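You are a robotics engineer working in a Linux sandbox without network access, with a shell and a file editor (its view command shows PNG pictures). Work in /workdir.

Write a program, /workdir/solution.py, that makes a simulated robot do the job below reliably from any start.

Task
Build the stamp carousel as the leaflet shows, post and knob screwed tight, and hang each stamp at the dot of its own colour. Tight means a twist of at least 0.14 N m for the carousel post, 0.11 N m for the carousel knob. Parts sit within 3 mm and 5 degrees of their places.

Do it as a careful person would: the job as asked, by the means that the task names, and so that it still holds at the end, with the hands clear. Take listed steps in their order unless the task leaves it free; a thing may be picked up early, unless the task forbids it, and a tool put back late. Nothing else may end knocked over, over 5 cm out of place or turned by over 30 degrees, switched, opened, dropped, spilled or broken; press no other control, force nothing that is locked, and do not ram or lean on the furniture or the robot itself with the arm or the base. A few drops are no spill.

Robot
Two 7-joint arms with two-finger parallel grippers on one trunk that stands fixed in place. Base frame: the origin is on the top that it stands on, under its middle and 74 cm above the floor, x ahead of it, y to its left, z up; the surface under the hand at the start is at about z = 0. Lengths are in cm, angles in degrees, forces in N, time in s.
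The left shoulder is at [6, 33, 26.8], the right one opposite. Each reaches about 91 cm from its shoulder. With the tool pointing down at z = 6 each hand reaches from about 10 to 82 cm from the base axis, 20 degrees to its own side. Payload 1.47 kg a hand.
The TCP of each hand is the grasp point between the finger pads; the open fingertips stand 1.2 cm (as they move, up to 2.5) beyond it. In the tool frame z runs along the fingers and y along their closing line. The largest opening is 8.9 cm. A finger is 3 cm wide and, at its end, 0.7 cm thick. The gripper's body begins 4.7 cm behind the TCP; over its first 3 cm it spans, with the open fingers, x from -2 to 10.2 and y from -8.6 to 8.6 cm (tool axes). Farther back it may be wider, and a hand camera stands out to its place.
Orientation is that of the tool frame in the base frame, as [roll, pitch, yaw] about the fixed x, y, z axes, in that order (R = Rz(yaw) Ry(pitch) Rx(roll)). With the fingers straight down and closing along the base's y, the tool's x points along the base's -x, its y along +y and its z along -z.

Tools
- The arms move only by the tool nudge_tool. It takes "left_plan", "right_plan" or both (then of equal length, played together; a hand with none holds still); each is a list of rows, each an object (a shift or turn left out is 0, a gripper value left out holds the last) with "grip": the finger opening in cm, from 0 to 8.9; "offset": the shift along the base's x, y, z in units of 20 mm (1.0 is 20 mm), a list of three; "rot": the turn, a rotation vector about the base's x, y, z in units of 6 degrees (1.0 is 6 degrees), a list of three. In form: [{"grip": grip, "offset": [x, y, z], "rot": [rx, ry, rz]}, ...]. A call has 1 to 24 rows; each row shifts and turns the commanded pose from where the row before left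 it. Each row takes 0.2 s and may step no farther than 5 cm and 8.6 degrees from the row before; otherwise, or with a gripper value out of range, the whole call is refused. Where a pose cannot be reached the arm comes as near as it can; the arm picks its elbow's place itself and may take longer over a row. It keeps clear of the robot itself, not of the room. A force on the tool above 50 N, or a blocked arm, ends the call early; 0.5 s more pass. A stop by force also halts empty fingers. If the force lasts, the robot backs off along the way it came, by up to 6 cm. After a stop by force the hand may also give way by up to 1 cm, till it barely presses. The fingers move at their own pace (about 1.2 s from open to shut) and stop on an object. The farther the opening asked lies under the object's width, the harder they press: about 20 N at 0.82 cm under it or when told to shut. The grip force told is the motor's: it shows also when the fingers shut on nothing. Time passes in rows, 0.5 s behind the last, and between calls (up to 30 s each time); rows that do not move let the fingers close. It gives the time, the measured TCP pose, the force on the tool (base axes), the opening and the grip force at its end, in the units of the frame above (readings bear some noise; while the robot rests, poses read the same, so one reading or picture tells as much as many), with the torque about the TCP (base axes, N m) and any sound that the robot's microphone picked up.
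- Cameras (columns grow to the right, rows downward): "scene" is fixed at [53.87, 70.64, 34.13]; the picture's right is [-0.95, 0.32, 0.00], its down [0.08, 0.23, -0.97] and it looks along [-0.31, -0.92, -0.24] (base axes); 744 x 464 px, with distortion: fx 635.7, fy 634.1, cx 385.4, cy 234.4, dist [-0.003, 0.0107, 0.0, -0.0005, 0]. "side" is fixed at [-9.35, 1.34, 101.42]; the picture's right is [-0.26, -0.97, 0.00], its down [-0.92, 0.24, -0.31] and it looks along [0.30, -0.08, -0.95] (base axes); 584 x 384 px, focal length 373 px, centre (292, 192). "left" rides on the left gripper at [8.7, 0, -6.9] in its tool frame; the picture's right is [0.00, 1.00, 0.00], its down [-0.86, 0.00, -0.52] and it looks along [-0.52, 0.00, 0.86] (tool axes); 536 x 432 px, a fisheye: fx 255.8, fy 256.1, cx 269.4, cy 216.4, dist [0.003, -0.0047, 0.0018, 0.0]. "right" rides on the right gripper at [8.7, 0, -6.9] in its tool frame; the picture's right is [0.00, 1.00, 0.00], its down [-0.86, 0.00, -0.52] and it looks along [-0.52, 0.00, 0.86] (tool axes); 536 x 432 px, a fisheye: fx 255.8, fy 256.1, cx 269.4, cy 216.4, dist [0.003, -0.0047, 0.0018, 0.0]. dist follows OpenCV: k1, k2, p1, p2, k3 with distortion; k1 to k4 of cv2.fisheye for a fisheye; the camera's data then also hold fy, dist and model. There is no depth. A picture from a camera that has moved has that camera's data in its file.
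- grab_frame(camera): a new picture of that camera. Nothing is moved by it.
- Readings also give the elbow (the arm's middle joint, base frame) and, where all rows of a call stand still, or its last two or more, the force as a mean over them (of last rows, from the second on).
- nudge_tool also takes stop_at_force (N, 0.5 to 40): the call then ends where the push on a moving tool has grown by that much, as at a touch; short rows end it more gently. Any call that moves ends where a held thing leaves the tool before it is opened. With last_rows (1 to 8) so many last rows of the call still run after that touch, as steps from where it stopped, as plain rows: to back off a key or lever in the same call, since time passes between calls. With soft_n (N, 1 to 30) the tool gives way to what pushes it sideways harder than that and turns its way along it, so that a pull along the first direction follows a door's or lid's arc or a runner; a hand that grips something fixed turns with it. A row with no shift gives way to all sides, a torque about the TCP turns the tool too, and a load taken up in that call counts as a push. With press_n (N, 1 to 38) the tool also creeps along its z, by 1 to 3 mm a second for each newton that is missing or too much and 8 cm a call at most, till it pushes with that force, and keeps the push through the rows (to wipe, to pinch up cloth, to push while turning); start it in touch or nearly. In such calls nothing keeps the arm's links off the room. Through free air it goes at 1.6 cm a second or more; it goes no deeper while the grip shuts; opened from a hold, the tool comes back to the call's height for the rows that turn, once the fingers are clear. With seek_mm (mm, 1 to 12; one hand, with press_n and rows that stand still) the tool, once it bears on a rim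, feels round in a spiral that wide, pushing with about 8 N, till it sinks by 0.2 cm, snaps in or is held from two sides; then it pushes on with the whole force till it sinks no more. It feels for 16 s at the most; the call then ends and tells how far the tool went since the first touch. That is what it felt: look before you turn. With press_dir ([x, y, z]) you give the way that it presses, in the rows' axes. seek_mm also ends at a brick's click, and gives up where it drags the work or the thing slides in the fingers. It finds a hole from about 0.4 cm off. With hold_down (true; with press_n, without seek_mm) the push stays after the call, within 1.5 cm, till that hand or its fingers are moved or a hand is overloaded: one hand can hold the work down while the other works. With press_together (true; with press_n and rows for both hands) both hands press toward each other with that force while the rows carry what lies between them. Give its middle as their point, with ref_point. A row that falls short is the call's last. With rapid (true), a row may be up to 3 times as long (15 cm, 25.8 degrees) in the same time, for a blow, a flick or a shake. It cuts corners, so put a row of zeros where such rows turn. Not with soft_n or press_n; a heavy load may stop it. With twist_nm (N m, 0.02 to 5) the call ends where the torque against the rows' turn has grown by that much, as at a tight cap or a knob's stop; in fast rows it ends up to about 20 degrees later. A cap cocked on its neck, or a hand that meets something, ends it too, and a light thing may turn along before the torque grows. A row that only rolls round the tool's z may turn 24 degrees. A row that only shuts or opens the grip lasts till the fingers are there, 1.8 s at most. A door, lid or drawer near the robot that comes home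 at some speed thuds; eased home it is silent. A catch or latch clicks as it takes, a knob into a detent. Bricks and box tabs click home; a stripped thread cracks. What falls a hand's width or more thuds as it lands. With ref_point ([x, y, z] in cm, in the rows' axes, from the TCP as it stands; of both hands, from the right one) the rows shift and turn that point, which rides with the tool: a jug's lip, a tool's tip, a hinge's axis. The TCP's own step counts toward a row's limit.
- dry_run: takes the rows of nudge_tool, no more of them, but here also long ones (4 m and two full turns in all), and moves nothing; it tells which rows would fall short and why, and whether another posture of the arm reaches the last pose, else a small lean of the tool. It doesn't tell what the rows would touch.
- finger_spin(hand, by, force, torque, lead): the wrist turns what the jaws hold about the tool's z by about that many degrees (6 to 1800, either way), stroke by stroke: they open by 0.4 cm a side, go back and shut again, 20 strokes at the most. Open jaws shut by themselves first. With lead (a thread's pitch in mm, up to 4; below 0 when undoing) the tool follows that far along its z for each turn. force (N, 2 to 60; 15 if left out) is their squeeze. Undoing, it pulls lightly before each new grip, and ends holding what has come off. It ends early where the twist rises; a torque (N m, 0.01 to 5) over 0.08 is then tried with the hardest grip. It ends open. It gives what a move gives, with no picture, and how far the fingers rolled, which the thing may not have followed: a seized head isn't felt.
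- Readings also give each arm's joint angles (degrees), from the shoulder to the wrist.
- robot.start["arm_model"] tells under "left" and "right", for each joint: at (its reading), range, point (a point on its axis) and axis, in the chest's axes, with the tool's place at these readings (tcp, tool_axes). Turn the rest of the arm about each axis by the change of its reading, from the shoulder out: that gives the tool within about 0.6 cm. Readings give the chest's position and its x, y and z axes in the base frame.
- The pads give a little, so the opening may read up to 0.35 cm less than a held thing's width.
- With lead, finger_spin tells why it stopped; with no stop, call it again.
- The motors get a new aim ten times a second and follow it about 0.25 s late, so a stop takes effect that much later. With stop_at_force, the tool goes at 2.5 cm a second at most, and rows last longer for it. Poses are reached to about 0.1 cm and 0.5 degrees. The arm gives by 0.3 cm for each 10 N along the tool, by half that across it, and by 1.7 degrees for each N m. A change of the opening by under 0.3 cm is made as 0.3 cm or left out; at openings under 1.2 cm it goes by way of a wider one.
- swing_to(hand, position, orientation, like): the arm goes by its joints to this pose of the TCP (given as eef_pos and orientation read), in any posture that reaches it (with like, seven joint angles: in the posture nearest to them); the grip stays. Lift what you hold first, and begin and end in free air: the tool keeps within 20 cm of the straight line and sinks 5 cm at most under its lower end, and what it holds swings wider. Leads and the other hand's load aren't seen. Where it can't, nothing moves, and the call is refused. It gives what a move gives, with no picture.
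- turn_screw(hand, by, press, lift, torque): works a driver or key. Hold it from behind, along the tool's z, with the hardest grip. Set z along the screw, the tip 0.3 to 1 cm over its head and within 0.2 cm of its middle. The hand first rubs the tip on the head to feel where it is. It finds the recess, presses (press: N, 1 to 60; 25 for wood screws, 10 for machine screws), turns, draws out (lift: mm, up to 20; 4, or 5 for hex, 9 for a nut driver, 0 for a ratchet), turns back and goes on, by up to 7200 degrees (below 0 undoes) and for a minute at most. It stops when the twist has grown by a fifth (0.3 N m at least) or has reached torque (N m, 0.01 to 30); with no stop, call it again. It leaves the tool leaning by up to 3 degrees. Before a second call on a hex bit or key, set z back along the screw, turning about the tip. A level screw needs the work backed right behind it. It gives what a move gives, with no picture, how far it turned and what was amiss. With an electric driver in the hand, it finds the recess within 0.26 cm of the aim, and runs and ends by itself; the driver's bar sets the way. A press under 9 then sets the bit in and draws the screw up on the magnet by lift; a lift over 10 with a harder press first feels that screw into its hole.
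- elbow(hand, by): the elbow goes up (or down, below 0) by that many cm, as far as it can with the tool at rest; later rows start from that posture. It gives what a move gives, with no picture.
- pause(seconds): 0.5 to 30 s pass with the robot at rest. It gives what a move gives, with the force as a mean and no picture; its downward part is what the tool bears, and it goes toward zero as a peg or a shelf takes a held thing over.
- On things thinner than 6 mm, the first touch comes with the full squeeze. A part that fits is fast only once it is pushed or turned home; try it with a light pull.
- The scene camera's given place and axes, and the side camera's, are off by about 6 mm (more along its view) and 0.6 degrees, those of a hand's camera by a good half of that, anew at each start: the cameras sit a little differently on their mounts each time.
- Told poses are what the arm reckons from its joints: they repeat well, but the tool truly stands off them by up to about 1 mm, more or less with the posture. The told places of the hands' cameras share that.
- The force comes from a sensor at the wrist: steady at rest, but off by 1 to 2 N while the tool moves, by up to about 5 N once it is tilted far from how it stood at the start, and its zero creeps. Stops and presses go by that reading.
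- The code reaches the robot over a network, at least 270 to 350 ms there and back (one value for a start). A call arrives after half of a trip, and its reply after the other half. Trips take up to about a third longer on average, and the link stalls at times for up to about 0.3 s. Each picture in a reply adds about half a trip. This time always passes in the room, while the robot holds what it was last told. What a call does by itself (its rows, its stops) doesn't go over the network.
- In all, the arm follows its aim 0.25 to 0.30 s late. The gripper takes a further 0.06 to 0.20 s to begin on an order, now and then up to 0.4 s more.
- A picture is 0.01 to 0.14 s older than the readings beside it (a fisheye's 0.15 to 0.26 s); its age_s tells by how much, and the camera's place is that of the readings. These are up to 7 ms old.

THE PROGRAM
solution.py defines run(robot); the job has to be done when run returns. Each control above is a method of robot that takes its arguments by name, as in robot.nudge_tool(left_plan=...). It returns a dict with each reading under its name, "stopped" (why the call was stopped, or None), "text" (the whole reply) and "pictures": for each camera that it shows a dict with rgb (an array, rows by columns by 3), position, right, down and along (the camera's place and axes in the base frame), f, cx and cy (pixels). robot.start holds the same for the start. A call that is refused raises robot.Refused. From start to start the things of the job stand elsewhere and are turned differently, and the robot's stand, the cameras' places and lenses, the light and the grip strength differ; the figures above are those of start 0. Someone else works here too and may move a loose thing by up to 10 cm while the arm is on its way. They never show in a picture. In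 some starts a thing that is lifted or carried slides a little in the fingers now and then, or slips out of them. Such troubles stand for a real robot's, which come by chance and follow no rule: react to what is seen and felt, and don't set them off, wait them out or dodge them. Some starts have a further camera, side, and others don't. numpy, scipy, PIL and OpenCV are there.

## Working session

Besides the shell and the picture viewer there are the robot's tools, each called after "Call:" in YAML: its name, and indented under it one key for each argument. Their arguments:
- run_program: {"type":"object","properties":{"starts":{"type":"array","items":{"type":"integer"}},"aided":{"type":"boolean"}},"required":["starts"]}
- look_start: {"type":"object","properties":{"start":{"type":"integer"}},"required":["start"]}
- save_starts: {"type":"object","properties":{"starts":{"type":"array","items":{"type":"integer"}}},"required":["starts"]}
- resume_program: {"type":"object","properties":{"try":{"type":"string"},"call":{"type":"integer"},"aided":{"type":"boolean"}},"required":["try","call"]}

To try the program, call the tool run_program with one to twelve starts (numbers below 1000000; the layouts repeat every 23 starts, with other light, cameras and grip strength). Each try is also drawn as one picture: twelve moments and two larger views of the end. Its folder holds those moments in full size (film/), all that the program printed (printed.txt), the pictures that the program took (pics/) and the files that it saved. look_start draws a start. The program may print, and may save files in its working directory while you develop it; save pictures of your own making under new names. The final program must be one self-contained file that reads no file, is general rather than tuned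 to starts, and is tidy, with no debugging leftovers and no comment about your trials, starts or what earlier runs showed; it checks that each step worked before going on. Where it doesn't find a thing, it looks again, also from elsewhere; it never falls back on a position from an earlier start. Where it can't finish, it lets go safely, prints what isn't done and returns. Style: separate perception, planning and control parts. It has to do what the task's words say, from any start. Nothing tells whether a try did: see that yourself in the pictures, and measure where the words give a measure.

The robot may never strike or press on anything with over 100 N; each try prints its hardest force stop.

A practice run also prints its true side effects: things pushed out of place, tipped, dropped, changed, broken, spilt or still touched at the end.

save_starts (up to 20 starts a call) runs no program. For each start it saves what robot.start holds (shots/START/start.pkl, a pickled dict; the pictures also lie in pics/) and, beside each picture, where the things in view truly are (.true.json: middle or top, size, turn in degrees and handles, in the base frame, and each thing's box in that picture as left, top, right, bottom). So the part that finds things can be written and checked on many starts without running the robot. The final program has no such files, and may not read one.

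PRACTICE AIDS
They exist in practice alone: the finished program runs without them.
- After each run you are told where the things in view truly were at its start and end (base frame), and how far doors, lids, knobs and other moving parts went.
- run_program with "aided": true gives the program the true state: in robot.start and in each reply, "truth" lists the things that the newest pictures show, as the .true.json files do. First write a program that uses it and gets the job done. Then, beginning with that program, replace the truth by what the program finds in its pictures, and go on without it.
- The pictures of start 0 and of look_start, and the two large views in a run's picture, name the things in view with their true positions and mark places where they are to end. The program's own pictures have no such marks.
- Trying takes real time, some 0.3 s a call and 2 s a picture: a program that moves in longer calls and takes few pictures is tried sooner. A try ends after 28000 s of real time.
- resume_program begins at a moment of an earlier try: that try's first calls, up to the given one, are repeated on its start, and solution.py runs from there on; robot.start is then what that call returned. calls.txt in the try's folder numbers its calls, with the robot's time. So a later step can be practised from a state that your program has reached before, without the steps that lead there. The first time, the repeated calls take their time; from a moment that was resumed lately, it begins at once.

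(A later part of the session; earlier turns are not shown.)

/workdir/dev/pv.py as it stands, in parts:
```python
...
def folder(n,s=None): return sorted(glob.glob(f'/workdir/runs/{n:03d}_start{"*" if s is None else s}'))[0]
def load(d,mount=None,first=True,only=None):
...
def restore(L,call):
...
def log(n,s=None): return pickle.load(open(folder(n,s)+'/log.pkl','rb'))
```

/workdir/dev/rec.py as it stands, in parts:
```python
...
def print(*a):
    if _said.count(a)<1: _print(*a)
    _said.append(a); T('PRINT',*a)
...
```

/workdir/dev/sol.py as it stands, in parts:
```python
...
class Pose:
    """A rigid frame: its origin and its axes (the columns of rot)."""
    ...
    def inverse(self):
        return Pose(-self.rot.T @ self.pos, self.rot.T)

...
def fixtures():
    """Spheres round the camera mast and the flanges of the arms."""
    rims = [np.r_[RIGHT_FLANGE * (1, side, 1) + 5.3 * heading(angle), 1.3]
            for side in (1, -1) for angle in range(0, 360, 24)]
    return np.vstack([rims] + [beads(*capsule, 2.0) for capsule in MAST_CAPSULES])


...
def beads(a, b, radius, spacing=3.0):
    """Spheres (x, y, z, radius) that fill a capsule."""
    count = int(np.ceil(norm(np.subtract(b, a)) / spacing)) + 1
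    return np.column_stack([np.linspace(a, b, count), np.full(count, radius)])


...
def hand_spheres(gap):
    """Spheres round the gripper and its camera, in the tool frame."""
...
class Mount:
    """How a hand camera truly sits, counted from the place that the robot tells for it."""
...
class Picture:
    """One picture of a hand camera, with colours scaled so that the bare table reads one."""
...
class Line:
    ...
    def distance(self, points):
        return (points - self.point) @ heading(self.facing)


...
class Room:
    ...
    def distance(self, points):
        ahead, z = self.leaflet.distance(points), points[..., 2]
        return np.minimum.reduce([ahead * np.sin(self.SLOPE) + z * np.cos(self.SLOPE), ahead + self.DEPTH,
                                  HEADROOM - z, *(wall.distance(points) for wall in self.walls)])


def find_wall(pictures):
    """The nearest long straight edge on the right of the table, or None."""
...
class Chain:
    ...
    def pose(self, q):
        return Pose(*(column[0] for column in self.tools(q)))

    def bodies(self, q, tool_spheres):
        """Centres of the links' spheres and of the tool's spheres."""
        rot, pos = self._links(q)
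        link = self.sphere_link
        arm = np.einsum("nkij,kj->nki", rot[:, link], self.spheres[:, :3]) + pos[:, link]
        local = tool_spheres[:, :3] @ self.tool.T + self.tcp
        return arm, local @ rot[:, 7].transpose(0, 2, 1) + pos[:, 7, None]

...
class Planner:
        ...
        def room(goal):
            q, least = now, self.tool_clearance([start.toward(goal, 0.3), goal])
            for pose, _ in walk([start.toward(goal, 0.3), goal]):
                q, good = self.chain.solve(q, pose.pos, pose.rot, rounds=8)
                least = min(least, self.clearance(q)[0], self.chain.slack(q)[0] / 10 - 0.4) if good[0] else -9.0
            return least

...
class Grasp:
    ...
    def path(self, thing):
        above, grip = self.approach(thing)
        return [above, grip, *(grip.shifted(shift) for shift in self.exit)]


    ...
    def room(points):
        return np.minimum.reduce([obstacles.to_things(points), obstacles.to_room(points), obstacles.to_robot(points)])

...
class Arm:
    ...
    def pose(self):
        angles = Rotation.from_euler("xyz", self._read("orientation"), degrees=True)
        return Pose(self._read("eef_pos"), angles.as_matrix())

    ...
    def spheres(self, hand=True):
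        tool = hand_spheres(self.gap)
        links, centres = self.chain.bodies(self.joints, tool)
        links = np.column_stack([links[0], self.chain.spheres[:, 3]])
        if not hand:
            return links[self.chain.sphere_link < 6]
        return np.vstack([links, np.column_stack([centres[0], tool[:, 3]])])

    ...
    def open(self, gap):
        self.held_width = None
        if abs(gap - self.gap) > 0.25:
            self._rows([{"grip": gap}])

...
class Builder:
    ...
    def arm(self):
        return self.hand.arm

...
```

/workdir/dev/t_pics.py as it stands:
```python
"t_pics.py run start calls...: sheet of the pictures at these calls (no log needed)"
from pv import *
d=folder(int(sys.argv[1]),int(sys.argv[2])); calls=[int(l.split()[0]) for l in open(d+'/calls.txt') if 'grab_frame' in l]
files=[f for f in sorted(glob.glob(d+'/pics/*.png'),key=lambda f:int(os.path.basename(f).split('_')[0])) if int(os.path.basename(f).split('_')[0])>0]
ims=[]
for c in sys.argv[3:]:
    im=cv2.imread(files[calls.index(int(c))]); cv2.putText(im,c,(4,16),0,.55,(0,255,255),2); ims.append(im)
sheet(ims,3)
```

```bash
cd /workdir && cat src/20_camera.py src/30_bench.py
```

```text
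# =============================================================================
# Perception
# =============================================================================

class Mount:
    """How a hand camera truly sits, counted from the place that the robot tells for it."""

    def __init__(self):
        self.error = Pose(np.zeros(3))


class Picture:
    """One picture of a hand camera, with colours scaled so that the bare table reads one."""
    FIELD = 61.0

    def __init__(self, data, tool, gap, mount, body):
        axes = np.column_stack([data["right"], data["down"], data["along"]])
        self.told = Pose(np.array(data["position"], float), Rotation.from_matrix(axes).as_matrix())
        self.tool, self.gap, self.mount, self.load = tool, gap, mount, []
        self.focal = np.array([data["f"], data.get("fy", data["f"])], float)
        self.centre = np.array([data["cx"], data["cy"]], float)
        self.distortion = np.r_[np.array(data.get("dist", np.zeros(4)), float)[::-1], 1.0]
        self.rgb = cv2.GaussianBlur(np.asarray(data["rgb"], np.float32), (0, 0), 0.7)
        self.size = np.array(self.rgb.shape[1::-1])
        self.depth = self._robot_depth(body)
        self.rgb /= self._table_colour()

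    @property
    def camera(self):
        return self.told @ self.mount.error

    def _robot_depth(self, body):
        """For each pixel, how far one sees before the robot's body is in the way."""
        depth = np.full(self.size[::-1], 1e3, np.float32)
        eye, ring = self.camera.pos, heading(np.arange(0, 360, 30))
        for *centre, radius in body[np.argsort(-norm(body[:, :3] - eye))]:
            ray = centre - eye
            if norm(ray) > radius + 1 and angle_between(ray, self.camera.axis) < 100:
                facing = Rotation.align_vectors([ray], [UP])[0].as_matrix()
                rim = centre + ring @ facing.T * radius / np.sqrt(1 - (radius / norm(ray)) ** 2)
                cv2.fillPoly(depth, [np.round(self.project(rim)).astype(np.int32)], float(norm(ray) - radius / 2))
        return depth

    def _table_colour(self):
        """The commonest light colour where the picture may show the table."""
        spots = grid(np.arange(0, 52, 1.0), np.arange(-90, 40, 1.0)).reshape(-1, 3)
        spots = spots[np.argsort(norm(spots - self.camera.pos))]
        colours = self.colours(spots[self.shows(spots)][:2500])
        if len(colours) < 50:
            colours = self.rgb[::8, ::8].reshape(-1, 3)
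        light = colours.sum(1)
        return np.median(colours[light >= np.percentile(light, 40)], 0).clip(8)

    def project(self, points, camera=None):
        local = (camera or self.camera).inverse()(points)
        aside = norm(local[..., :2]) + 1e-9
        angle = np.arctan2(aside, local[..., 2])
        stretch = angle * np.polyval(self.distortion, angle ** 2) / aside
        return local[..., :2] * stretch[..., None] * self.focal + self.centre

    def covers(self, pixels, border=3):
        inside = ((pixels > border) & (pixels < self.size - 1 - border)).all(-1)
        return inside & (norm((pixels - self.centre) / self.focal) < np.radians(self.FIELD))

    def sample(self, pixels, layer=None):
        layer = self.rgb if layer is None else layer
        flat = pixels.reshape(-1, 2).astype(np.float32)
        rows = np.resize(flat, (len(flat) // 1024 + 1, 1024, 2))
        values = cv2.remap(layer, rows, None, cv2.INTER_LINEAR, borderMode=cv2.BORDER_REPLICATE)
        return values.reshape(-1, *layer.shape[2:])[:len(flat)].reshape(*pixels.shape[:-1], *layer.shape[2:])

    def colours(self, points):
        return self.sample(self.project(points))

    def shows(self, points, things=(), through=()):
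        """Which points are in the picture and behind neither the robot, its load nor the things.

        The solids named in through hide nothing.
        """
        eye, pixels = self.camera.pos, self.project(points)
        seen = self.covers(pixels)
        column, row = pixels[seen].astype(int).T
        seen[seen] = norm(points[seen] - eye) < self.depth[row, column]
        for solids, pose in [(hand_solids(self.gap), self.tool @ HAND_PLAN)] + [
                (thing.shape.solids, thing.pose) for thing in [*self.load, *things]]:
            local = pose.inverse()
            for solid in solids:
                if solid not in through:
                    seen[seen] = ~solid.hides(local(points[seen]), local(eye))
        return seen
class Bench:
    """What is known of the table: the room, the parts of the kit, and whatever else stands there."""

    def __init__(self, room):
        self.room, self.clutter, self.calibrated = room, None, False
        self.things, self.mounted, self._doubted, self._last_seen = {}, set(), {}, {}

    def others(self, *shapes):
        return [thing for shape, thing in self.things.items() if shape not in shapes]

    def loose(self):
        return [shape for shape in self.things if shape.handle and shape not in self.mounted]

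    def is_complete(self, held):
        """Whether the leaflet and all parts are accounted for, and the loose ones were seen clearly."""
        return (self.room.leaflet is not Room.FENCE and set(KIT) <= {held, *self.things}
                and all(self.things[shape].support > 0.45 for shape in self.loose()))

    def neighbours(self, shape, reach=16.0):
        """The loose parts near a part, the nearest first."""
        apart = {other: norm(self.things[other].middle - self.things[shape].middle) - other.radius
                 for other in self.loose() if other is not shape}
        return sorted((other for other in apart if apart[other] < reach), key=apart.get)

    def forget(self, shape):
        if shape in self.things:
            self._last_seen[shape] = self.things.pop(shape).middle
        self.mounted.discard(shape)

    def seat(self, shape):
        """Where a part belongs on the carousel as that now stands."""
        if shape in DISC_OF:
            return self.things[DISC_OF[shape]].pose @ DISC_OF[shape].place_of(shape)
        yaw = self.things[LARGE_DISC].pose.yaw if shape is SMALL_DISC else 0.0
        return Pose.upright(*self.things[FOOT].pose.pos[:2], SEAT[shape], yaw)

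    def put(self, thing, mounted=False):
        """Note where a thing is; what rides on it goes along."""
        shape = thing.shape
        if shape in self.things and (shape is FOOT or shape in self.mounted):
            motion = thing.pose @ self.things[shape].pose.inverse()
            riders = self.mounted if shape is FOOT else [s for s in self.mounted if DISC_OF.get(s) is shape]
            self.things.update({s: self.things[s].at(motion @ self.things[s].pose) for s in riders})
        self.things[shape] = thing
        self.mounted |= {shape} if mounted else set()

    def note_wall(self, pictures):
        wall = find_wall(pictures)
        self.room = replace(self.room, walls=(wall,)) if wall else self.room

    def refit(self, shape, pictures, needed=SEEN):
        """Look for a resting thing where it was last seen, and tell whether it is there."""
        others, views = self.others(shape), best_views(self.things[shape], pictures)
        thing, score = fit_on_table(self.things[shape], views, 0.7, others) if views else (None, 0.0)
        if score > needed:
            self.put(read_label(thing, pictures, others))
        return score > needed

    def gone(self, picture):
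        """The loose parts that the picture shows to have left their places."""
        return [shape for shape in self.loose() if norm(self.things[shape].middle - picture.camera.pos) < 40
                and has_vanished(self.things[shape], picture, self.others(shape))]

    def doubt(self, shape):
        """Note that a picture did not show a part, and tell whether that is news: a survey outweighs one picture."""
        before, self._doubted[shape] = self._doubted.get(shape, np.inf), self.things[shape].middle
        return norm(self._doubted[shape] - before) > 0.6

    def refit_carousel(self, pictures, disc=None):
        """Follow the carousel by the given disc, else by its highest one or its foot, and tell whether it is seen."""
        disc = disc or next((disc for disc in (SMALL_DISC, LARGE_DISC) if disc in self.mounted), None)
        if not disc:
            return self.refit(FOOT, pictures)
        level = self.things[disc].at(Pose.upright(*self.seat(disc).pos, self.things[disc].pose.yaw))
        others = self.others(disc)
        thing = fit_on_post(level, best_views(level, pictures), others)
        outline = sum(len(Trace(thing, picture, others, 1).points) for picture in pictures) * EDGE_SPACING
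        seen = outline > 25 and thing.support > (0.4 if paint_match(thing, pictures, others) > 0.45 else 0.52)
        if seen:
            self._put_disc(thing)
        return seen

    def _put_disc(self, thing):
        self.put(self.things[FOOT].at(Pose.upright(*thing.middle[:2])))
        self.put(thing)

    def refit_mounted(self, shape, pictures, needed=0.7 * SEEN):
        """Measure a part that isn't a disc on the carousel, and tell whether it is seen near its seat.

        Only pictures from several sides can show that a stamp has spun far round in its fork.
        """
        span = (0.7, 0.4, 0.05, 2, 2, 16) if shape in DISC_OF else (0.2, 0.2, 0.8, 0, 0, 0)
        spins = (0, -30, 30, -60, 60, 90) if shape in DISC_OF and len(pictures) > 2 else (0,)
        seat, others = self.seat(shape), self.others(shape)
        backward = shape in self.mounted and abs(wrap(self.things[shape].pose.yaw - seat.yaw)) > 90
        guesses = [Thing(shape, seat @ Pose.upright(0, 0, yaw=180 * backward + spin), label=0.5 - abs(spin) / 180)
                   for spin in spins]
        views = best_views(guesses[0], pictures, 3)
        fits = [fit(guess, views, span, guess.pose @ Pose(shape.handle.height * UP), others) for guess in guesses]
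        thing = max(fits, key=lambda other: other.support + 0.06 * (other is fits[0]))
        seen = thing.support * paint_match(thing, views, others) > needed if views else False
        if seen:
            self.put(read_label(thing, views, others), mounted=True)
        return seen

    def sits_well(self, stamp, distance, angle):
        """Whether a stamp was last seen in its fork, within that distance and angle of its place."""
        if stamp not in self.mounted:
            return False
        seat, thing = self.seat(stamp), self.things[stamp]
        return (norm(thing.middle - thing.at(seat).middle) < distance
                and norm(rotvec(thing.pose.rot @ seat.rot.T)) < angle)

    def take_stock(self, pictures, held=None):
        """Check every resting thing against the pictures of a survey, and seek those that are not there."""
        mount = pictures[0].mount
        if not self.calibrated:
            foot, _ = find(FOOT, Evidence(pictures, self.room), [], FOOT.stands)
            if not foot:
                return
            calibrate(mount, [foot], pictures, (4, 3, 2, 1.5, 1))
            self.note_wall(pictures)
        if self.room.leaflet is Room.FENCE:
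            self.room = replace(self.room, leaflet=find_leaflet(pictures, self.room.walls[0]) or Room.FENCE)
        evidence = Evidence(pictures, self.room)
        if self.mounted and not self.refit_carousel(pictures):
            self._seek_carousel(evidence)
        elsewhere = {held, FOOT, *self.mounted} if self.mounted else {held}
        missing = [shape for shape in KIT
                   if shape not in elsewhere and not (shape in self.things and self.refit(shape, pictures, 0.45))]
        for shape in missing:
            self.forget(shape)
        for shape in missing:
            self._seek(shape, evidence)
        if not self.calibrated:
            for thing in calibrate(mount, [thing for thing in self.others() if thing.stands], pictures, (1.5, 1, 0.8)):
                self.put(thing)
            self.calibrated = True
        self.clutter = Clutter(evidence, self.others(), self.room)

    def _seek_carousel(self, evidence):
        shape = LARGE_DISC if LARGE_DISC in self.mounted else FOOT
        thing, score = find(shape, evidence, [], [Pose(SEAT.get(shape, 0.0) * UP)])
        if score > SEEN * 0.7:
            self.put(thing) if shape is FOOT else self._put_disc(thing)

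    def _seek(self, shape, evidence):
        known = self.others(shape)
        if DISC_OF.get(shape) in self.mounted and self.refit_mounted(shape, evidence.pictures, SEEN):
            return
        thing, score = find(shape, evidence, known, shape.stands)
        if score < PLAIN and shape.falls:
            thing, score = max((thing, score), find(shape, evidence, known, shape.falls), key=lambda pair: pair[1])
        if score < PLAIN and shape in self._last_seen and shape.handle:
            places = [self._last_seen[shape], *(other.middle for other in known if other.shape is FOOT)]
            astray, match = find_astray(shape, evidence, known, places)
            thing, score = (astray, match) if match > max(score + 0.12, 0.42) else (thing, score)
        if score > SEEN and not (shape in DISC_OF and is_other_stamp(thing, evidence.pictures, known)):
            self.put(read_label(thing, evidence.pictures, known))
```

```bash
cd /workdir && cat src/28_find.py
```

```text
# Scores of a fit from which a thing counts as seen, and as plainly seen.
SEEN, PLAIN = 0.33, 0.55


def tones(rgb):
    """Colours in the terms of PAINTS."""
    red, green, blue = np.moveaxis(np.log(rgb + 0.03), -1, 0)
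    return np.stack([(red + green + blue) / 3, red - green, blue - green], -1)


def likeness(tone, paint):
    """From one where the tone is that of the paint to zero where it is clearly another."""
    middle, leeway = np.array(PAINTS[paint], np.float32)
    excess = (np.abs(tone - middle) - leeway).clip(0) / (0.35 * leeway + (0.0, 0.012, 0.015))
    return np.exp(-(excess ** 2).sum(-1))


class Evidence:
    """What several pictures together say of the space over the table.

    odds tell how likely a thing is at each place: it is seldom beside the leaflet and never in a wall.
    """
    CELL, LEVELS = 0.4, 50

    def __init__(self, pictures, room):
        self.pictures, self.wall = pictures, room.walls[0]
        self.points = grid(np.arange(-8, 68, self.CELL), self.wall.point[1] + np.arange(-6, 92, self.CELL))
        ahead = room.leaflet.distance(self.points)
        self.odds = (self.wall.distance(self.points) > 0.3) * (ahead > -9) * np.where(ahead > -1, 1.0, 0.7)
        self._levels, self._layers = {}, {}

    def level(self, index):
        """For each picture the tones at that height, and where it shows them."""
        if index not in self._levels:
            points = self.points + (index + 0.5) * self.CELL * UP
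            self._levels[index] = (
                np.array([tones(picture.colours(points)) for picture in self.pictures], np.float16),
                np.array([picture.shows(points) for picture in self.pictures]))
        return self._levels[index]

    def layer(self, paint, index):
        """The share of the pictures that show the paint at each point of that height. Broad wood is no stamp's."""
        if (paint, index) not in self._layers:
            tone, seen = self.level(index)
            share = ((likeness(tone, paint) * seen).sum(0) / (seen.sum(0) + 1)).astype(np.float32)
            self._layers[paint, index] = ndimage.white_tophat(share, 9) if paint == "wood" else share
        return self._layers[paint, index]

    def vacant(self, things):
        """Which cells of the space are outside the things."""
        cells = np.ones((*self.points.shape[:2], self.LEVELS), bool)
        heights = (np.arange(self.LEVELS)[:, None] + 0.5) * self.CELL * UP
        for thing in things:
            near = norm((self.points - thing.middle)[..., :2]) < norm((thing.hull - thing.middle)[:, :2]).max() + 1.5
            cells[near] &= barrel_distance(self.points[near][:, None] + heights, barrels_of([thing])) > 0.1
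        return cells

    def _mean_over(self, paint, offsets, vacant):
        width, depth = self.points.shape[:2]
        total = np.zeros((width, depth), np.float32)
        for i, j, k in np.floor(offsets / self.CELL + (0.5, 0.5, 0)).astype(int).clip((-99, -99, 0), None):
            source = np.s_[max(i, 0):width + min(i, 0), max(j, 0):depth + min(j, 0)]
            target = np.s_[max(-i, 0):width - max(i, 0), max(-j, 0):depth - max(j, 0)]
            total[target] += self.layer(paint, k)[source] * (1 if vacant is None else vacant[source][..., k])
        return total / len(offsets)

    def matches(self, shape, rest, vacant):
        """The likeliest poses of a shape that rests in that way in and over vacant cells, with their scores."""
        vacant = vacant if rest is ON_PLATE else np.logical_and.accumulate(vacant, 2)
        painted = shape.lying_probes if rest.tilt else shape.probes
        probes = [(paint, rest(points), vacant) for paint, points in painted]
        probes += [("plate" if rest is ON_PLATE else "bare", surround(shape, rest) + floor_of(rest) * UP, None)]
        period = shape.period if rest.tilt < 1 or rest.tilt > 179 else 360
        reach = max(norm(points[:, :2]).max() for _, points, _ in probes)
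        best, yaws = np.full(self.odds.shape, -np.inf), np.zeros(self.odds.shape)
        for yaw in np.arange(0, max(period, 1), np.clip(50 / reach, 5, 20)):
            score = np.mean([np.log(0.08 + self._mean_over(paint, points @ turn(UP, yaw).T, cells))
                             for paint, points, cells in probes], 0)
            yaws[score > best] = yaw
            best = np.maximum(best, score)
        best = np.exp(best) * self.odds
        peaks = np.argwhere(best == ndimage.maximum_filter(best, 7))
        peaks = peaks[np.argsort(-best[tuple(peaks.T)])[:20]]
        return [(best[i, j], Pose.upright(*self.points[i, j, :2], yaw=yaws[i, j]) @ rest) for i, j in peaks]

    def free_matches(self, shape, lead, vacant, count=3000):
        """Likely poses of any kind in the vacant cells, the best first.

        They are sought round the blobs of one of the shape's paints, the one with the number lead.
        """
        def score(middles, rots):
            total = 1.0 * (middles[:, 2] + (rots[:, 2] @ (shape.hull - core).T).min(1) > -0.4)
            for (_, points), volume in zip(probes, volumes):
                cells = (middles[:, None] + (points - core) @ rots.transpose(0, 2, 1) - corner) / self.CELL
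                total *= 0.08 + ndimage.map_coordinates(volume, np.moveaxis(cells, -1, 0), order=1).mean(1)
            return total

        probes, corner = shape.lying_probes, self.points[0, 0] + self.CELL / 2 * UP
        core = probes[lead][1].mean(0)
        volumes = [np.stack([self.layer(paint, k) for k in range(vacant.shape[2])], -1) for paint, _ in probes]
        volumes[lead] = (volumes[lead] - 2 * ndimage.uniform_filter(volumes[lead], 13, mode="constant")).clip(0)
        volumes = [volume * vacant for volume in volumes]
        dense, rng, matches = ndimage.uniform_filter(volumes[lead], 3), np.random.default_rng(0), []
        peaks = np.argwhere((dense == ndimage.maximum_filter(dense, 9)) & (dense > 0.15))
        for peak in peaks[np.argsort(-dense[tuple(peaks.T)])[:15]]:
            middles, rots = corner + peak * self.CELL, np.eye(3)
            for shift, angle in ((0.6, 180), (0.3, 20), (0.15, 10)):
                turns = Rotation.from_rotvec(rng.normal(0, angle, (count, 3)), degrees=True).as_matrix()
                middles = np.resize(middles, (count, 3)) + rng.normal(0, shift, (count, 3))
                rots = turns @ np.resize(rots, turns.shape)
                scores = score(middles, rots)
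                best = np.argsort(-scores)[:40]
                middles, rots = middles[best], rots[best]
            matches.append((scores.max(), Pose(middles[0] - rots[0] @ core, rots[0])))
        return [pose for _, pose in sorted(matches, key=lambda match: -match[0])]


def floor_of(rest):
    return rest.pos[2] if rest is ON_PLATE else 0.0


@functools.lru_cache(maxsize=None)
def surround(shape, rest):
    """Points on the table just round a resting shape."""
    hulls = [cv2.convexHull(rest(points)[:, :2].astype(np.float32)) for _, points in shape.filling]
    plan = np.vstack(hulls)[:, 0]
    around = np.random.default_rng(0).uniform(plan.min(0) - 1.5, plan.max(0) + 1.5, (600, 2))
    apart = np.array([min(-cv2.pointPolygonTest(hull, point, True) for hull in hulls) for point in around])
    return np.pad(scattered(around[(apart > 0.5) & (apart < 1.0)], 20), ((0, 0), (0, 1)))


def best_views(thing, pictures, count=5):
    """The pictures that show the thing largest."""
    points = thing.pose(np.vstack([points for _, points in thing.shape.probes]))
    size = [picture.shows(points).mean() / norm(picture.camera.pos - thing.pose.pos) for picture in pictures]
    return [pictures[i] for i in np.argsort(size)[::-1][:count] if size[i] > 0]


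def paint_match(thing, pictures, others=()):
    """How well the pictures show the thing's paints where they belong. Dots may bear a sheen; a near hand shades."""
    shares, weights = [], []
    shaded = any(norm(picture.tool.pos - thing.middle) < 16 for picture in pictures)
    for paint, points in thing.shape.probes:
        points, own = thing.pose(points), [solid for solid in thing.shape.solids if solid.paint in (paint, "sheet")]
        rgb = np.vstack([picture.colours(points)[picture.shows(points, [thing, *others], own)] for picture in pictures])
        readings = [rgb] + shaded * [1.6 * rgb] + (len(points) == 1) * [(rgb - 0.15).clip(0), (rgb - 0.3).clip(0)]
        if len(rgb):
            shares.append(likeness(tones(np.array(readings)), paint).max(0).mean())
            weights.append(min(len(rgb) / len(points), 0.5))
    return float(np.exp(np.average(np.log(0.08 + np.array(shares)), weights=weights))) if shares else 0.0


def has_vanished(thing, picture, others):
    """Whether the picture shows bare table where the thing should be."""
    points = thing.pose(np.vstack([points for _, points in thing.shape.probes]))
    seen = picture.shows(points, others)
    return (seen.mean() > 0.8 and likeness(tones(picture.colours(points[seen])), "bare").mean() > 0.7
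            and paint_match(thing, [picture], others) < 0.35)


def is_other_stamp(stamp, pictures, others):
    """Whether what was taken for this stamp looks clearly more like one of another colour."""
    views = best_views(stamp, pictures)
    match = {shape: paint_match(Thing(shape, stamp.pose), views, others) for shape in DISC_OF}
    return max(match.values()) > match[stamp.shape] + 0.15


def read_label(stamp, pictures, others=()):
    """A stamp with its front on the side that looks less like bare wood; any other thing as it is."""
    if stamp.shape not in DISC_OF:
        return stamp
    along = np.linspace(-1, 1, 7) * (stamp.shape.length / 2 - 0.6)
    lead = stamp.label
    for side, picture in itertools.product((1, -1), pictures):
        face = stamp.pose([(side * 0.98, y, z) for y in along for z in (0.55, 0.72, 0.9)])
        ray, seen = picture.camera.pos - face.mean(0), picture.shows(face, [stamp, *others])
        pixels = picture.focal[0] * side * (ray @ stamp.pose.rot[:, 0]) / (ray @ ray)
        if pixels > 1.5 and seen.mean() > 0.5:
            _, red, blue = tones(picture.colours(face[seen])).mean(0)
            lead += side * np.clip(0.27 - (red - blue), -0.1, 0.1) * min(pixels - 1.5, 4.0)
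    return replace(stamp, pose=stamp.pose @ Pose.upright(0, 0, yaw=0 if lead >= 0 else 180), label=abs(lead))


def fit_on_table(thing, pictures, reach, others=()):
    """Fit a resting thing, which can only slide and turn. Returns it with a score up to about one."""
    turns = thing.shape.period or not thing.stands
    span, frame = (reach, reach, 0, 0, 0, 16 if turns else 0), Pose.upright(*thing.middle[:2])
    best = fit(thing, pictures, span, frame, others)
    if isinstance(thing.shape, Stamp) and thing.stands and best.support < 0.6:
        turned = [best.at(best.pose @ Pose.upright(0, 0, yaw=yaw)) for yaw in (-60, -30, 30, 60, 90)]
        best = max([best] + [fit(stamp, pictures, span, frame, others) for stamp in turned], key=lambda t: t.support)
    return best, best.support * paint_match(best, pictures, others)


def fit_on_post(disc, pictures, others):
    """Fit a mounted disc, which spins and rocks.

    Its dots tell which fork is which, but only pictures from several sides show them reliably;
    with fewer, the disc is taken to have turned as little as may be.
    """
    def spun(thing, angle):
        return thing.at(thing.pose @ Pose.upright(0, 0, yaw=angle))

    best = fit(disc, pictures, (0.15, 0.15, 0.12, 2.5, 2.5, 10), others=others)
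    if best.support < 0.55:
        rough = max((fit(spun(disc, angle), pictures, (0.7, 0.7, 0, 0, 0, 10), others=others)
                     for angle in np.arange(0, disc.shape.bearings[1], 15)), key=lambda thing: thing.support)
        again = fit(rough, pictures, (0.15, 0.15, 0.12, 2.5, 2.5, 3), others=others)
        best = again if again.support > best.support + 0.05 else best
    alike = [spun(best, angle) for angle in disc.shape.bearings]
    if len(pictures) > 3:
        return max(alike, key=lambda thing: paint_match(thing, pictures, others))
    return min(alike, key=lambda thing: abs(wrap(thing.pose.yaw - disc.pose.yaw)))


def is_held_endwise(load):
    """Whether the pads close along a held thing's axis, so that it may swing down about it."""
    return abs(load.pose.axis[1]) > 0.9


def fit_in_hand(load, picture):
    """Fit a held thing, given in the tool's frame.

    The thing is taken to sit as it was gripped, but for a small slide along its axis, unless the picture plainly
    shows it elsewhere. One picture says little about depth, so a move along the line of sight needs more proof.
    """
    shape, thing, closing = load.shape, load.at(picture.tool @ load.pose), picture.tool.rot[:, 1]
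    if is_held_endwise(load):
        return load
    axis = unit(thing.pose.axis - (thing.pose.axis @ closing) * closing)
    frame = Pose(picture.tool((0, 0, PAD_DEPTH)), np.column_stack([np.cross(closing, axis), closing, axis]))
    swing, spin = min(3.0, 14.0 / max(shape.handle.height, shape.radius)), 12 if shape.period else 0
    sight = unit(thing.middle - picture.camera.pos)
    play = max(0.1, 0.4 * norm(np.cross(sight, axis))) if shape in (KNOB, *DISC_OF) else 0.4
    snug, wide = (0.3 * (shape in DISC_OF.values()), 0.06, play, 0.5, swing, spin), (0.9, 0.06, 1.2, 0.5, 9, spin)
    down, sags = unit(closing[2] * closing - UP), np.arange(0, min(shape.height - shape.handle.height + 0.8, 3.5), 0.6)
    near, *lower = (fit(thing.at(thing.pose.shifted(sag * down)), [picture], snug, frame) for sag in sags)
    sunk = max(near, *lower, key=lambda other: other.support)
    far = max(sunk, *(fit(other, [picture], wide, frame) for other in (thing, sunk)),
              key=lambda other: other.support + 0.12 * (other is sunk))
    proof = 0.15 if norm(np.cross(far.hull - near.hull, sight)).max() > 0.4 else 0.3
    best = far if near.support < min(far.support - proof, 0.7) else near
    return best.at(picture.tool.inverse() @ best.pose) if best.support > SEEN else replace(load, support=best.support)


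def find(shape, evidence, known, rests):
    """The best match for the shape where no known thing is, and its score; None and 0 if none."""
    vacant = evidence.vacant(known)
    matches = sorted((match for rest in rests for match in evidence.matches(shape, rest, vacant)), key=lambda m: -m[0])
    found = [(None, 0.0)]
    for rank, (score, pose) in enumerate(matches[:24]):
        plain = max(match for _, match in found) > PLAIN
        if score < 0.25 or plain and (rank > 3 or score < 0.7 * matches[0][0]):
            break
        thing = Thing(shape, pose)
        thing, match = fit_on_table(thing, best_views(thing, evidence.pictures), 0.9, known)
        found.append((thing, match * (evidence.wall.distance(thing.hull).min() > -0.5)))
    return max(found, key=lambda pair: pair[1])


def find_astray(shape, evidence, known, places):
    """Like find, for a shape that has come to lean or lie on something else, not far from one of the places."""
    near = (np.min([norm(evidence.points - place) for place in places], 0) < 20) & (evidence.odds > 0)
    vacant, found = evidence.vacant(known)[..., :34] & near[..., None], [(None, 0.0)]
    for lead in range(len(shape.probes[:2])):
        for rough in evidence.free_matches(shape, lead, vacant)[:2]:
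            views = best_views(Thing(shape, rough), evidence.pictures)
            for spin in range(0, 180 if shape in DISC_OF else 1, 45) if views else ():
                thing = Thing(shape, rough @ Pose.upright(0, 0, yaw=spin))
                for span in ((0.6, 0.6, 0.6, 14, 14, 25), (0.3, 0.3, 0.3, 6, 6, 10)):
                    thing = fit(thing, views, span, Pose(thing.middle, thing.pose.rot), known)
                found.append((thing, thing.support * paint_match(thing, views, known)))
    return max(found, key=lambda pair: pair[1])


class Clutter:
    """Whatever else stands on the table: the space through which no picture shows bare table."""
    LEVELS = range(1, 36, 2)

    def __init__(self, evidence, known, room):
        ground = evidence.points + 0.6 * UP
        solid = (barrel_distance(ground, barrels_of(known)) > 1.6) & (room.distance(ground) > 1.5)
        layers = []
        for index in self.LEVELS:
            tone, seen = evidence.level(index)
            bare = ((likeness(tone, "bare") > 0.5) & seen).sum(0)
            solid = ndimage.binary_opening(solid & (seen.sum(0) > 1) & (bare <= 0.15 * seen.sum(0)), np.ones((2, 2)))
            layers.append(ndimage.maximum_filter(solid, 2)[::2, ::2])
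        self.cell, self.corner = 2 * evidence.CELL, ground[0, 0]
        free = ~np.stack(layers, -1)
        self.field = ndimage.distance_transform_edt(free) * self.cell - 0.6 if not free.all() else free * 100.0

    def distance(self, points):
        cells = (points - self.corner) / self.cell
        inside = cells.clip(0, np.array(self.field.shape) - 1)
        return np.hypot(ndimage.map_coordinates(self.field, np.moveaxis(inside, -1, 0), order=1).clip(0),
                        norm(cells - inside) * self.cell)


def barrels_of(things):
    """The enclosing cylinders of things, in the base frame."""
    return np.vstack([np.zeros((0, 7))] + [
        np.column_stack([thing.pose(b[:, :3]), thing.pose(b[:, 3:6]), b[:, 6]])
        for thing in things for b in [thing.shape.barrels]])


def barrel_distance(points, barrels):
    """Distance from each point to the nearest of the cylinders."""
    if not len(barrels):
        return np.full(points.shape[:-1], np.inf)
    middle, along = (barrels[:, :3] + barrels[:, 3:6]) / 2, barrels[:, 3:6] - barrels[:, :3]
    height = points @ unit(along).T - (middle * unit(along)).sum(1)
    squared = (points ** 2).sum(-1)[..., None] - 2 * points @ middle.T + (middle ** 2).sum(1) - height ** 2
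    out, over = np.sqrt(squared.clip(0)) - barrels[:, 6], np.abs(height) - norm(along) / 2
    return (np.hypot(out.clip(0), over.clip(0)) + np.maximum(out, over).clip(None, 0)).min(-1)
```

```bash
cd /workdir/dev && cat >> pv.py <<'EOF'
def bare_pics(n,s,calls,mount=None,gap=4.3):
    "pictures of a run without a log"
    import json
    d=folder(n,s); C=[int(l.split()[0]) for l in open(d+'/calls.txt') if 'grab_frame' in l]; mount=mount or Mount()
    files=[f for f in sorted(glob.glob(d+'/pics/*.png'),key=lambda f:int(os.path.basename(f).split('_')[0])) if int(os.path.basename(f).split('_')[0])>0]
    cam=Pose(np.array([8.7,0,-6.9]),Rotation.from_matrix(np.array([[0,1,0],[-.855,0,-.519],[-.519,0,.855]]).T).as_matrix())
    body=np.vstack([fixtures(),beads(np.array([6,-33,0.]),np.array([6,-33,26.]),5.0)]); out=[]
    for c,f in zip(C,files):
        if c in calls:
            J=json.load(open(f[:-3]+'json')); told=Pose(np.array(J['position']),Rotation.from_matrix(np.column_stack([J['right'],J['down'],J['along']])).as_matrix())
            p=Picture(dict(J,rgb=cv2.imread(f)[...,::-1]),told@cam.inverse(),gap,mount,body); p.call=c; out.append(p)
    return out
EOF
cat > t_w116.py <<'EOF'
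from pv import *
P=bare_pics(48,116,range(45),gap=8.9); print([p.call for p in P])
for k in (1,3,4,6,8,10): w=find_wall(P[:1] if k==1 else P[1:k]); print(k,w)
L=log(47,93); b=restore(L,300); ch=b.arm.chain; w=b.bench.room.walls[0]
q0=np.array([24.9, -55.9, 55.2, 157.6, 25.1, 70.9, 95.5]); q1=np.array([34.7, -59.4, 51.8, 161.4, 28.9, 58.5, 51.4])
for t in (0,.5,1,1.5,2,3,4,5):
    q=q0+t*(q1-q0); A=ch.bodies(q,hand_spheres(3))[0]; print(t,q,ch.pose(q).pos,(w.distance(A)-ch.spheres[:,3]).min())
EOF
python3 t_w116.py; python3 t_pics.py 48 116 206 215 222
```

```text
[2, 8, 11, 14, 17, 20, 23, 26, 29, 32, 36, 39]
1 Line(point=array([ 25.  , -45.75,   0.  ]), facing=np.float64(95.0))
3 Line(point=array([ 25., -45.,   0.]), facing=np.float64(94.5))
4 Line(point=array([ 25., -45.,   0.]), facing=np.float64(94.5))
6 Line(point=array([ 25., -45.,   0.]), facing=np.float64(94.5))
8 Line(point=array([ 25., -45.,   0.]), facing=np.float64(94.0))
10 Line(point=array([ 25.  , -45.25,   0.  ]), facing=np.float64(94.5))
0 [ 24.9 -55.9  55.2 157.6  25.1  70.9  95.5] [ 14.99 -10.75  15.74] 2.793189902488569
0.5 [ 29.8  -57.65  53.5  159.5   27.    64.7   73.45] [14.78 -8.44 16.37] 0.7181861434174532
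1 [ 34.7 -59.4  51.8 161.4  28.9  58.5  51.4] [14.32 -6.2  17.38] -1.3781392370953092
1.5 [ 39.6  -61.15  50.1  163.3   30.8   52.3   29.35] [13.62 -4.11 18.73] -3.4681688438442277
2 [ 44.5 -62.9  48.4 165.2  32.7  46.1   7.3] [12.7  -2.24 20.4 ] -5.523712049964513
3 [ 54.3 -66.4  45.  169.   36.5  33.7 -36.8] [10.4   0.58 24.52] -9.418035312616928
4 [ 64.1 -69.9  41.6 172.8  40.3  21.3 -80.9] [ 7.92  1.92 29.31] -12.838997369467386
5 [  73.9  -73.4   38.2  176.6   44.1    8.9 -125. ] [ 5.8   1.71 34.27] -15.580609051504947
```

```bash
cd /workdir && grep -h DEVIATED runs/0[34]*/trace.txt | wc -l; grep DEVIATED runs/0[34]*/trace.txt | sed 's/  */ /g' | cut -c1-200 | tail; grep -c "REFUSED" runs/04[237]*/trace.txt | grep -v ":0"; grep -i "blocked" runs/0[234]*/printed.txt | cut -c1-200; cat dev/t_sw2.py | head -30
```

```text
7
runs/032_start15/trace.txt:[547] DEVIATED [-73. -0. -32. 143. 36. 68. 33.] [-53.3, -0.5, -51.6, 143.1, 35.7, 67.5, 32.8]
runs/032_start22/trace.txt:[200] DEVIATED [ 42. 0. -8. 124. 9. 68. 30.] [25.6, 0.3, 8.5, 124.0, 9.0, 68.6, 29.9]
runs/035_start44/trace.txt:[415] DEVIATED [-23. -1. 2. 141. -31. 36. -40.] [-38.9, -1.3, 17.9, 141.1, -30.5, 35.7, -40.5]
runs/039_start60/trace.txt:[139] DEVIATED [ 28. -1. -23. 125. 1. 71. 5.] [9.3, -1.0, -3.5, 124.9, 1.3, 70.9, 5.1]
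runs/042_start65/trace.txt:[96] DEVIATED [ 6. 3. -25. 136. 29. 81. 25.] [-12.7, 2.3, -6.5, 136.4, 28.9, 80.8, 25.7]
runs/043_start79/trace.txt:[344] DEVIATED [ 50. 1. 29. 142. 22. 21. 136.] [32.4, 0.6, 46.8, 142.1, 22.2, 20.3, 136.2]
runs/047_start111/trace.txt:[688] DEVIATED [ 13. -76. 8. 129. 3. 120. 1.] [41.5, -72.5, 5.9, 128.8, -3.2, 119.9, 25.7]
runs/042_start65/trace.txt:1
runs/042_start66/trace.txt:1
runs/042_start72/trace.txt:2
runs/043_start73/trace.txt:1
runs/043_start77/trace.txt:1
runs/043_start78/trace.txt:1
runs/043_start79/trace.txt:1
runs/043_start80/trace.txt:2
runs/043_start81/trace.txt:1
runs/043_start82/trace.txt:1
runs/047_start103/trace.txt:1
runs/047_start89/trace.txt:2
runs/047_start93/trace.txt:1
runs/047_start96/trace.txt:1
runs/021_start2/printed.txt:Trying to put the small disc on: a swing ended early: stopped (right hand): the arm was blocked (forearm on something outside); the commanded pose is now the measured one.
runs/023_start0/printed.txt:Trying to hang the teal stamp: a swing ended early: stopped (right hand): the arm was blocked (upper arm on something outside); the commanded pose is now the measured one.
runs/029_start6/printed.txt:Trying to hang the brown stamp: a move ended early: stopped in row 1 (right hand): the arm was blocked (arm near the robot's body); the commanded pose is now the measured o
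runs/031_start4/printed.txt:Trying to hang the green stamp: a move ended early: stopped in row 11 (right hand): the arm was blocked (hand on something outside); the commanded pose is now the measured 
runs/048_start116/printed.txt:Trying to hang the purple stamp: a swing ended early: stopped (right hand): the arm was blocked (forearm on something outside); the commanded pose is now the measured one
runs/048_start116/printed.txt:Trying to hang the purple stamp: a swing ended early: stopped (right hand): the arm was blocked (forearm on something outside); the commanded pose is now the measured one
runs/049_start116/printed.txt:{'stopped': 'stopped (right hand): the arm was blocked (forearm on something outside); the commanded pose is now the measured one', 'clock': 539.3, 'left_eef_pos': [11.99
from pv import *
rows=[]; meta=[]
for d in sorted(glob.glob('/workdir/runs/0[2-9][0-9]*')):
    L=pickle.load(open(d+'/log.pkl','rb')); A=Arm(Fake(L['start']),'right'); O=Arm(Fake(L['start']),'left'); K=A.chain; link=K.sphere_link; R=K.spheres[:,3]; seen=set()
    for i,(n,k,c) in enumerate(L['calls'],1):
        if n=='swing_to' and k['hand']=='right' and 'left the' not in (c.get('stopped') or ''):
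            a,b=A.joints,np.array(k['like']); key=tuple((np.r_[a,b]/8).round())
            bad=2 if 'refused' in c else 0
            if not bad:
                got=np.array(c['right_joint angles']); T=hand_spheres(4)
                bad=int(norm(K.bodies(got,T)[0]-K.bodies(b,T)[0]).max()>3)
            if bad or key not in seen:
                seen.add(key); Q=np.linspace(a,b,16); T=hand_spheres(A.gap); arm,tool=K.bodies(Q,T)
                def D(p,r,q,s): return (norm(p[:,:,None]-q[:,None])-r[:,None]-s).min()
                g=lambda m:(arm[:,m],R[m]); F=np.vstack([beads(*c_,2.0) for c_ in MAST_CAPSULES]); S=O.spheres()
                P=np.array([K.pose(q).pos for q in Q]); e=P[-1]-P[0]; t=((P-P[0])@e/(e@e+1e-9)).clip(0,1)
                rows.append([bad,D(*g(link<=2),tool,T[:,3]),D(*g((link>2)&(link<=4)),tool,T[:,3]),D(*g(link<=2),*g(link>=5)),D(*g(link<=1),*g(link==4)),D(*g(link>=2),F[None,:,:3],F[:,3]),D(tool,T[:,3],F[None,:,:3],F[:,3]),D(*g(link>=2),S[None,:,:3],S[:,3]),
                  20-norm(P-P[0]-t[:,None]*e).max(),5-(min(P[0,2],P[-1,2])-P[:,2].min()),K.slack(b),abs(b[5]),abs(b[1]),181-Q[:,3].max()]); meta.append((d[-10:],i,b))
        if 'right_joint angles' in c: A.reading=O.reading=c
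X=np.array(rows); pickle.dump((X,meta),open('/tmp/sw.pkl','wb'))
np.set_printoptions(precision=1)
print('bad h-02 h-34 56-02 4-01 mast h-mast other bow sag slack j6 j2 j4'); G=X[X[:,0]==0]; print(len(G))
for p in (0,.2,1,5): print(p,np.percentile(G,p,axis=0))
last=None; k=0
for x,m in zip(X,meta):
    if x[0] and not (last and last[0]==m[0] and m[1]-last[1]<6 and x[0]==2):
        k+=1
        if x[0]==1 or k%4==0: print(m[0],m[1],x)
    if x[0]: last=m
print(k)
```

```bash
cd /workdir/dev && cat ../src/54_grasp.py; grep -n "hang the purple" -A6 ../runs/047_start93/trace.txt | cut -c1-150
```

```text
def tool_rotation(camera_side, lean=0.0):
    """Fingers down with the camera toward that azimuth; a positive lean lifts the camera."""
    return turn(UP, camera_side - 180) @ turn((0, 1, 0), lean) @ TOOL_DOWN


def view_options(point, distance, sides, lean):
    """Tool poses that have the point in the middle of the picture, from one of the sides or near it."""
    sight = CAMERA_AT + distance * turn((0, -1, 0), CAMERA_LEAN) @ UP
    return [(abs(aside) / 30 + abs(tip) / 15, [Pose(point - rot @ sight, rot)], None)
            for side in sides for aside in (0, -25, 25, -50, 50) for tip in (0, 15)
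            for rot in [tool_rotation(side + aside, lean + tip)]]


@dataclass(frozen=True, eq=False)
class Grasp:
    """A way to hold a part: the tool's pose in the part's frame, and the shifts that then bring the part clear."""
    pose: Pose
    width: float
    spare: float = SPARE
    slant: float = 1.0
    cost: float = 0.0
    exit: tuple = ()

    @property
    def opening(self):
        return self.width + self.spare

    def approach(self, thing):
        """Tool poses from above the neighbours, where the camera sees the thing, in to the grasp."""
        grip = thing.pose @ self.pose
        way_in, top = unit(grip.axis * (self.slant, self.slant, 1)), max(thing.hull[:, 2].max() + 3.5, 9.5)
        back = (top - grip((0, 0, fingertip(self.opening)))[2]) / max(-way_in[2], 0.3)
        return [grip.shifted(-min(back, 10.0) * way_in), grip]

    def path(self, thing):
        above, grip = self.approach(thing)
        return [above, grip, *(grip.shifted(shift) for shift in self.exit)]


def grasp_at(thing, handle, side, lean, slant, cost):
    """The grasp by a handle, kept above its floor; side and lean are in the part's frame."""
    rot, up = handle.offset.rot @ tool_rotation(side, lean), thing.pose.rot[2]
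    up = unit(up - (up @ rot[:, 1]) * rot[:, 1])
    edge, depth = handle.on_pads
    pose = Pose(handle.offset.pos + handle.height * UP - rot @ (-edge * up @ rot[:, 0], 0, depth), rot)
    corners = pose([(x, y * (handle.width / 2 + 1), fingertip(handle.width)) for x in (-1.5, 1.5) for y in (-1, 1)])
    too_low = max(0.3 - thing.pose(corners)[:, 2].min(), thing.stands * (handle.floor - corners[:, 2].min()), 0)
    return Grasp(pose.shifted(too_low * up), handle.width, handle.spare, slant, cost)


def grasps(thing, handle):
    """The ways to take a thing by a handle. One that lies is best taken aslant, so that it can be stood up."""
    if thing.stands:
        half = 1 / 60 if thing.shape in DISC_OF else 0
        return [grasp_at(thing, handle, side, lean, slant,
                         abs(lean - handle.leans[0]) / 15 + half * abs(wrap(side, 180)))
                for side, lean, slant in itertools.product(handle.sides, handle.leans, handle.slants)]
    return [grasp_at(thing, handle, side, lean, slant,
                     max(abs(lean), 180 - tool.tilt) / 15 + 8 * abs(tool.rot[2, 1]) + 1 - slant)
            for side, lean, slant in itertools.product(handle.sides, range(-180, 180, handle.lean_step), (1.0, 0.0))
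            for tool in [thing.pose @ handle.offset @ Pose(np.zeros(3), tool_rotation(side, lean))]
            if tool.tilt > 115 and abs(tool.rot[2, 1]) < 0.3]


def exits(thing, bench, obstacles):
    """Shifts that bring a thing clear: out of its fork, or straight up, or else first to a side."""
    def room(points):
        return np.minimum.reduce([obstacles.to_things(points), obstacles.to_room(points), obstacles.to_robot(points)])

    def leeway(shifts):
        way = np.array([pose(thing.hull) for pose, _ in walk([UPRIGHT, *map(Pose, shifts)], 0.4)])
        return min((room(way) - room(thing.hull).clip(None, 0.3)).min() + 0.15, room(way[-1]).min() - 0.3)

    if thing.shape in bench.mounted:
        seat = bench.seat(thing.shape)
        outward = (2.35 - seat.inverse()(thing.hull)[:, 0].min()) * heading(seat.yaw)
        return [(UP, UP + outward, 5 * UP + outward)]
    rise, away = max(8.0 - thing.hull[:, 2].min(), 1.0), azimuth(thing.middle - bench.seat(POST).pos)
    upward = [((rise + more) * UP,) for more in (0, 6, 12)]
    sideways = [(first * UP, first * UP + aside, max(rise, first) * UP + aside)
                for side in heading(away + np.array([0, 45, -45, 90, -90, 135, -135, 180]))
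                for aside in (5 * side, 9 * side) for first in (3, 0.8, 0.3)]
    free = [shifts for shifts in upward + sideways if leeway(shifts) > 0]
    return free or [max(upward + sideways, key=leeway)]


# A route is a list of poses of the held part: the first is where it is measured, the last its place.

BESIDE = {POST: 6.5, LARGE_DISC: 9.2, SPACER: 2.1, SMALL_DISC: 0.0, KNOB: 2.6}


def stack_routes(bench, shape):
    """Down over the foot's stud or the post, from beside it so that the camera sees the tip."""
    seat = bench.seat(shape)
    places = [seat @ Pose.upright(0, 0, yaw=yaw) for yaw in ([0] if shape is SMALL_DISC else range(0, 360, 20))]
    return [[place.shifted((TIP[shape] + rise - SEAT[shape]) * UP) for rise in (3.2, 2.6)] + [place]
            for place in places]


def hanging_routes(bench, stamp):
    """Down outside the fork, in along its slot, and round so far that the two discs line up."""
    disc, seat = DISC_OF[stamp], bench.seat(stamp)
    seat = Pose.upright(*seat.pos, seat.yaw)
    outside = seat.shifted((disc.reach - disc.seat + 1.7) * seat.rot[:, 0] + UP)
    lag = wrap(bench.seat(disc).yaw - bench.things[disc].pose.yaw) if disc is SMALL_DISC else 0.0
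    place = seat.turned(turn(UP, np.clip(lag, -20, 20)), bench.things[disc].pose.pos)
    return [[outside.shifted(4.0 * UP), outside, seat.shifted(UP), place.shifted(UP), place]]


def free_spots(bench, obstacles, near, radius, away_from, count=3):
    """Poses on the table with that much room, away from the carousel and some other points, and near one."""
    points = grid(np.arange(14, 47, 2.0), bench.room.walls[0].point[1] + np.arange(10, 72, 2.0)).reshape(-1, 3)
    room = np.minimum.reduce([obstacles.to_things(points + 1.5 * UP), obstacles.to_room(points) - 3,
                              obstacles.to_robot(points + 5 * UP) - 5,
                              *(norm(points - point) - 12 for point in (bench.seat(POST).pos, *away_from))])
    cramped = (radius + 6 - room).clip(0) + (22 - norm(points - RIGHT_FLANGE)).clip(0) / 3
    cost, spots = np.where(room > radius + 1, cramped + norm(points - near) / 25, np.inf), []
    while len(spots) < count and np.isfinite(cost).any():
        spots.append(points[cost.argmin()])
        cost[norm(points - spots[-1]) < 7] = np.inf
    return [Pose.upright(*spot, yaw) for spot in spots for yaw in range(0, 360, 45)]


def handy_spots(planner, spots, now):
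    """Those of the spots where a part that lies along x can be taken from its top end, to be stood up."""
    grips = {spot: Pose(spot((3.5, 0, 3.0)), tool_rotation(spot.yaw + 180, 50)) for spot in spots}
    options = [(0.0, [grip.shifted(-10 * grip.axis), grip], spot) for spot, grip in grips.items()]
    return list(dict.fromkeys(spot for _, _, spot in planner.choices(options, now, len(spots))))


def table_routes(spots, shape, rests):
    """Down onto one of the spots, to rest there in one of the given ways."""
    spins = range(0, 360, 180 if shape.period else 90)
    rests = [rest @ Pose.upright(0, 0, yaw=spin) for rest in rests for spin in (spins if rest.tilt else [0])]
    centred = [rest.shifted(-rest(shape.height / 2 * UP) * (1, 1, 0)) for rest in rests]
    return [[(spot @ rest).shifted(8.0 * UP), spot @ rest] for spot in spots for rest in centred]


def tool_path(route, hold, shape):
    """The tool's poses along a route, given the held part's pose in the tool's frame."""
    path = [pose @ hold.inverse() for pose in route]
    if shape in SEAT and len(route) > 2:
        path[0] = path[0].shifted(-BESIDE[shape] * heading(path[0].yaw))
    return path


def route_is_free(route, shape, obstacles):
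    points = np.array([pose(shape.hull) for pose, _ in walk(route, 1.0)])
    return min(obstacles.to_things(points).min(), obstacles.to_room(points).min()) > 0.4


def plan_place(planner, shape, hold, routes, now, enough=4):
    """Choices for bringing a held part to its place; the tag is the number of the route."""
    return planner.choices([(0.0, tool_path(route, hold, shape), k) for k, route in enumerate(routes)], now, enough)


def plan_pick(planner, thing, handle, ways_clear, routes, now):
    """Choices for taking a thing so that it can then go along one of the routes; the tag is the grasp."""
    def can_follow(grasp):
        return any(planner.tool_clearance(tool_path(route, grasp.pose.inverse(), thing.shape)) > 0 for route in routes)

    def with_exit(grasp):
        whole = (replace(grasp, exit=shifts, cost=grasp.cost + len(shifts) - 1) for shifts in ways_clear)
        return next((grasp for grasp in whole if planner.tool_clearance(grasp.path(thing)) > 0), None)

    open_grasps = [grasp for grasp in grasps(thing, handle) if planner.tool_clearance(grasp.path(thing)) > 0]
    options = [(grasp.cost, grasp.path(thing), grasp)
               for grasp in map(with_exit, filter(can_follow, open_grasps)) if grasp]
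    while choices := planner.choices(options, now):
        onward = {}
        for _, posture, grasp in choices:
            if grasp not in onward:
                onward[grasp] = plan_place(planner, thing.shape, grasp.pose.inverse(), routes, posture, 1)
        good = [(cost + onward[grasp][0][0], posture, grasp) for cost, posture, grasp in choices if onward[grasp]]
        yield from sorted(good, key=lambda choice: choice[0])
        options = [option for option in options if option[2] not in onward]
63:[196] ===== hang the purple stamp cpu 41 clock 501.0
64-[200] refit purple stamp True d [-0.05  0.01  0.  ] yaw 1.3 tilt 0.0 sup 0.69 paint 1.05 lab 0.84
65-[200] take purple stamp [ 15.08 -10.73   0.  ] y-132.4 t0.0 side 90 lean 20 w 2.2 exit 1
66-[205] REFUSED swing_to it found no way there; nothing moved
67-[210] inhand purple stamp d [-0.03  0.02  0.09] [ 0.09  0.73 -0.29] sup 0.60
68-[210] refit large disc True d [-0.02 -0.03 -0.06] yaw -0.0 tilt 0.5 sup 0.71 paint 1.05 lab 0.00
69-[213] release purple stamp off [-0.01 -0.01  0.02] F [-0.3  0.3 -0.3]
```

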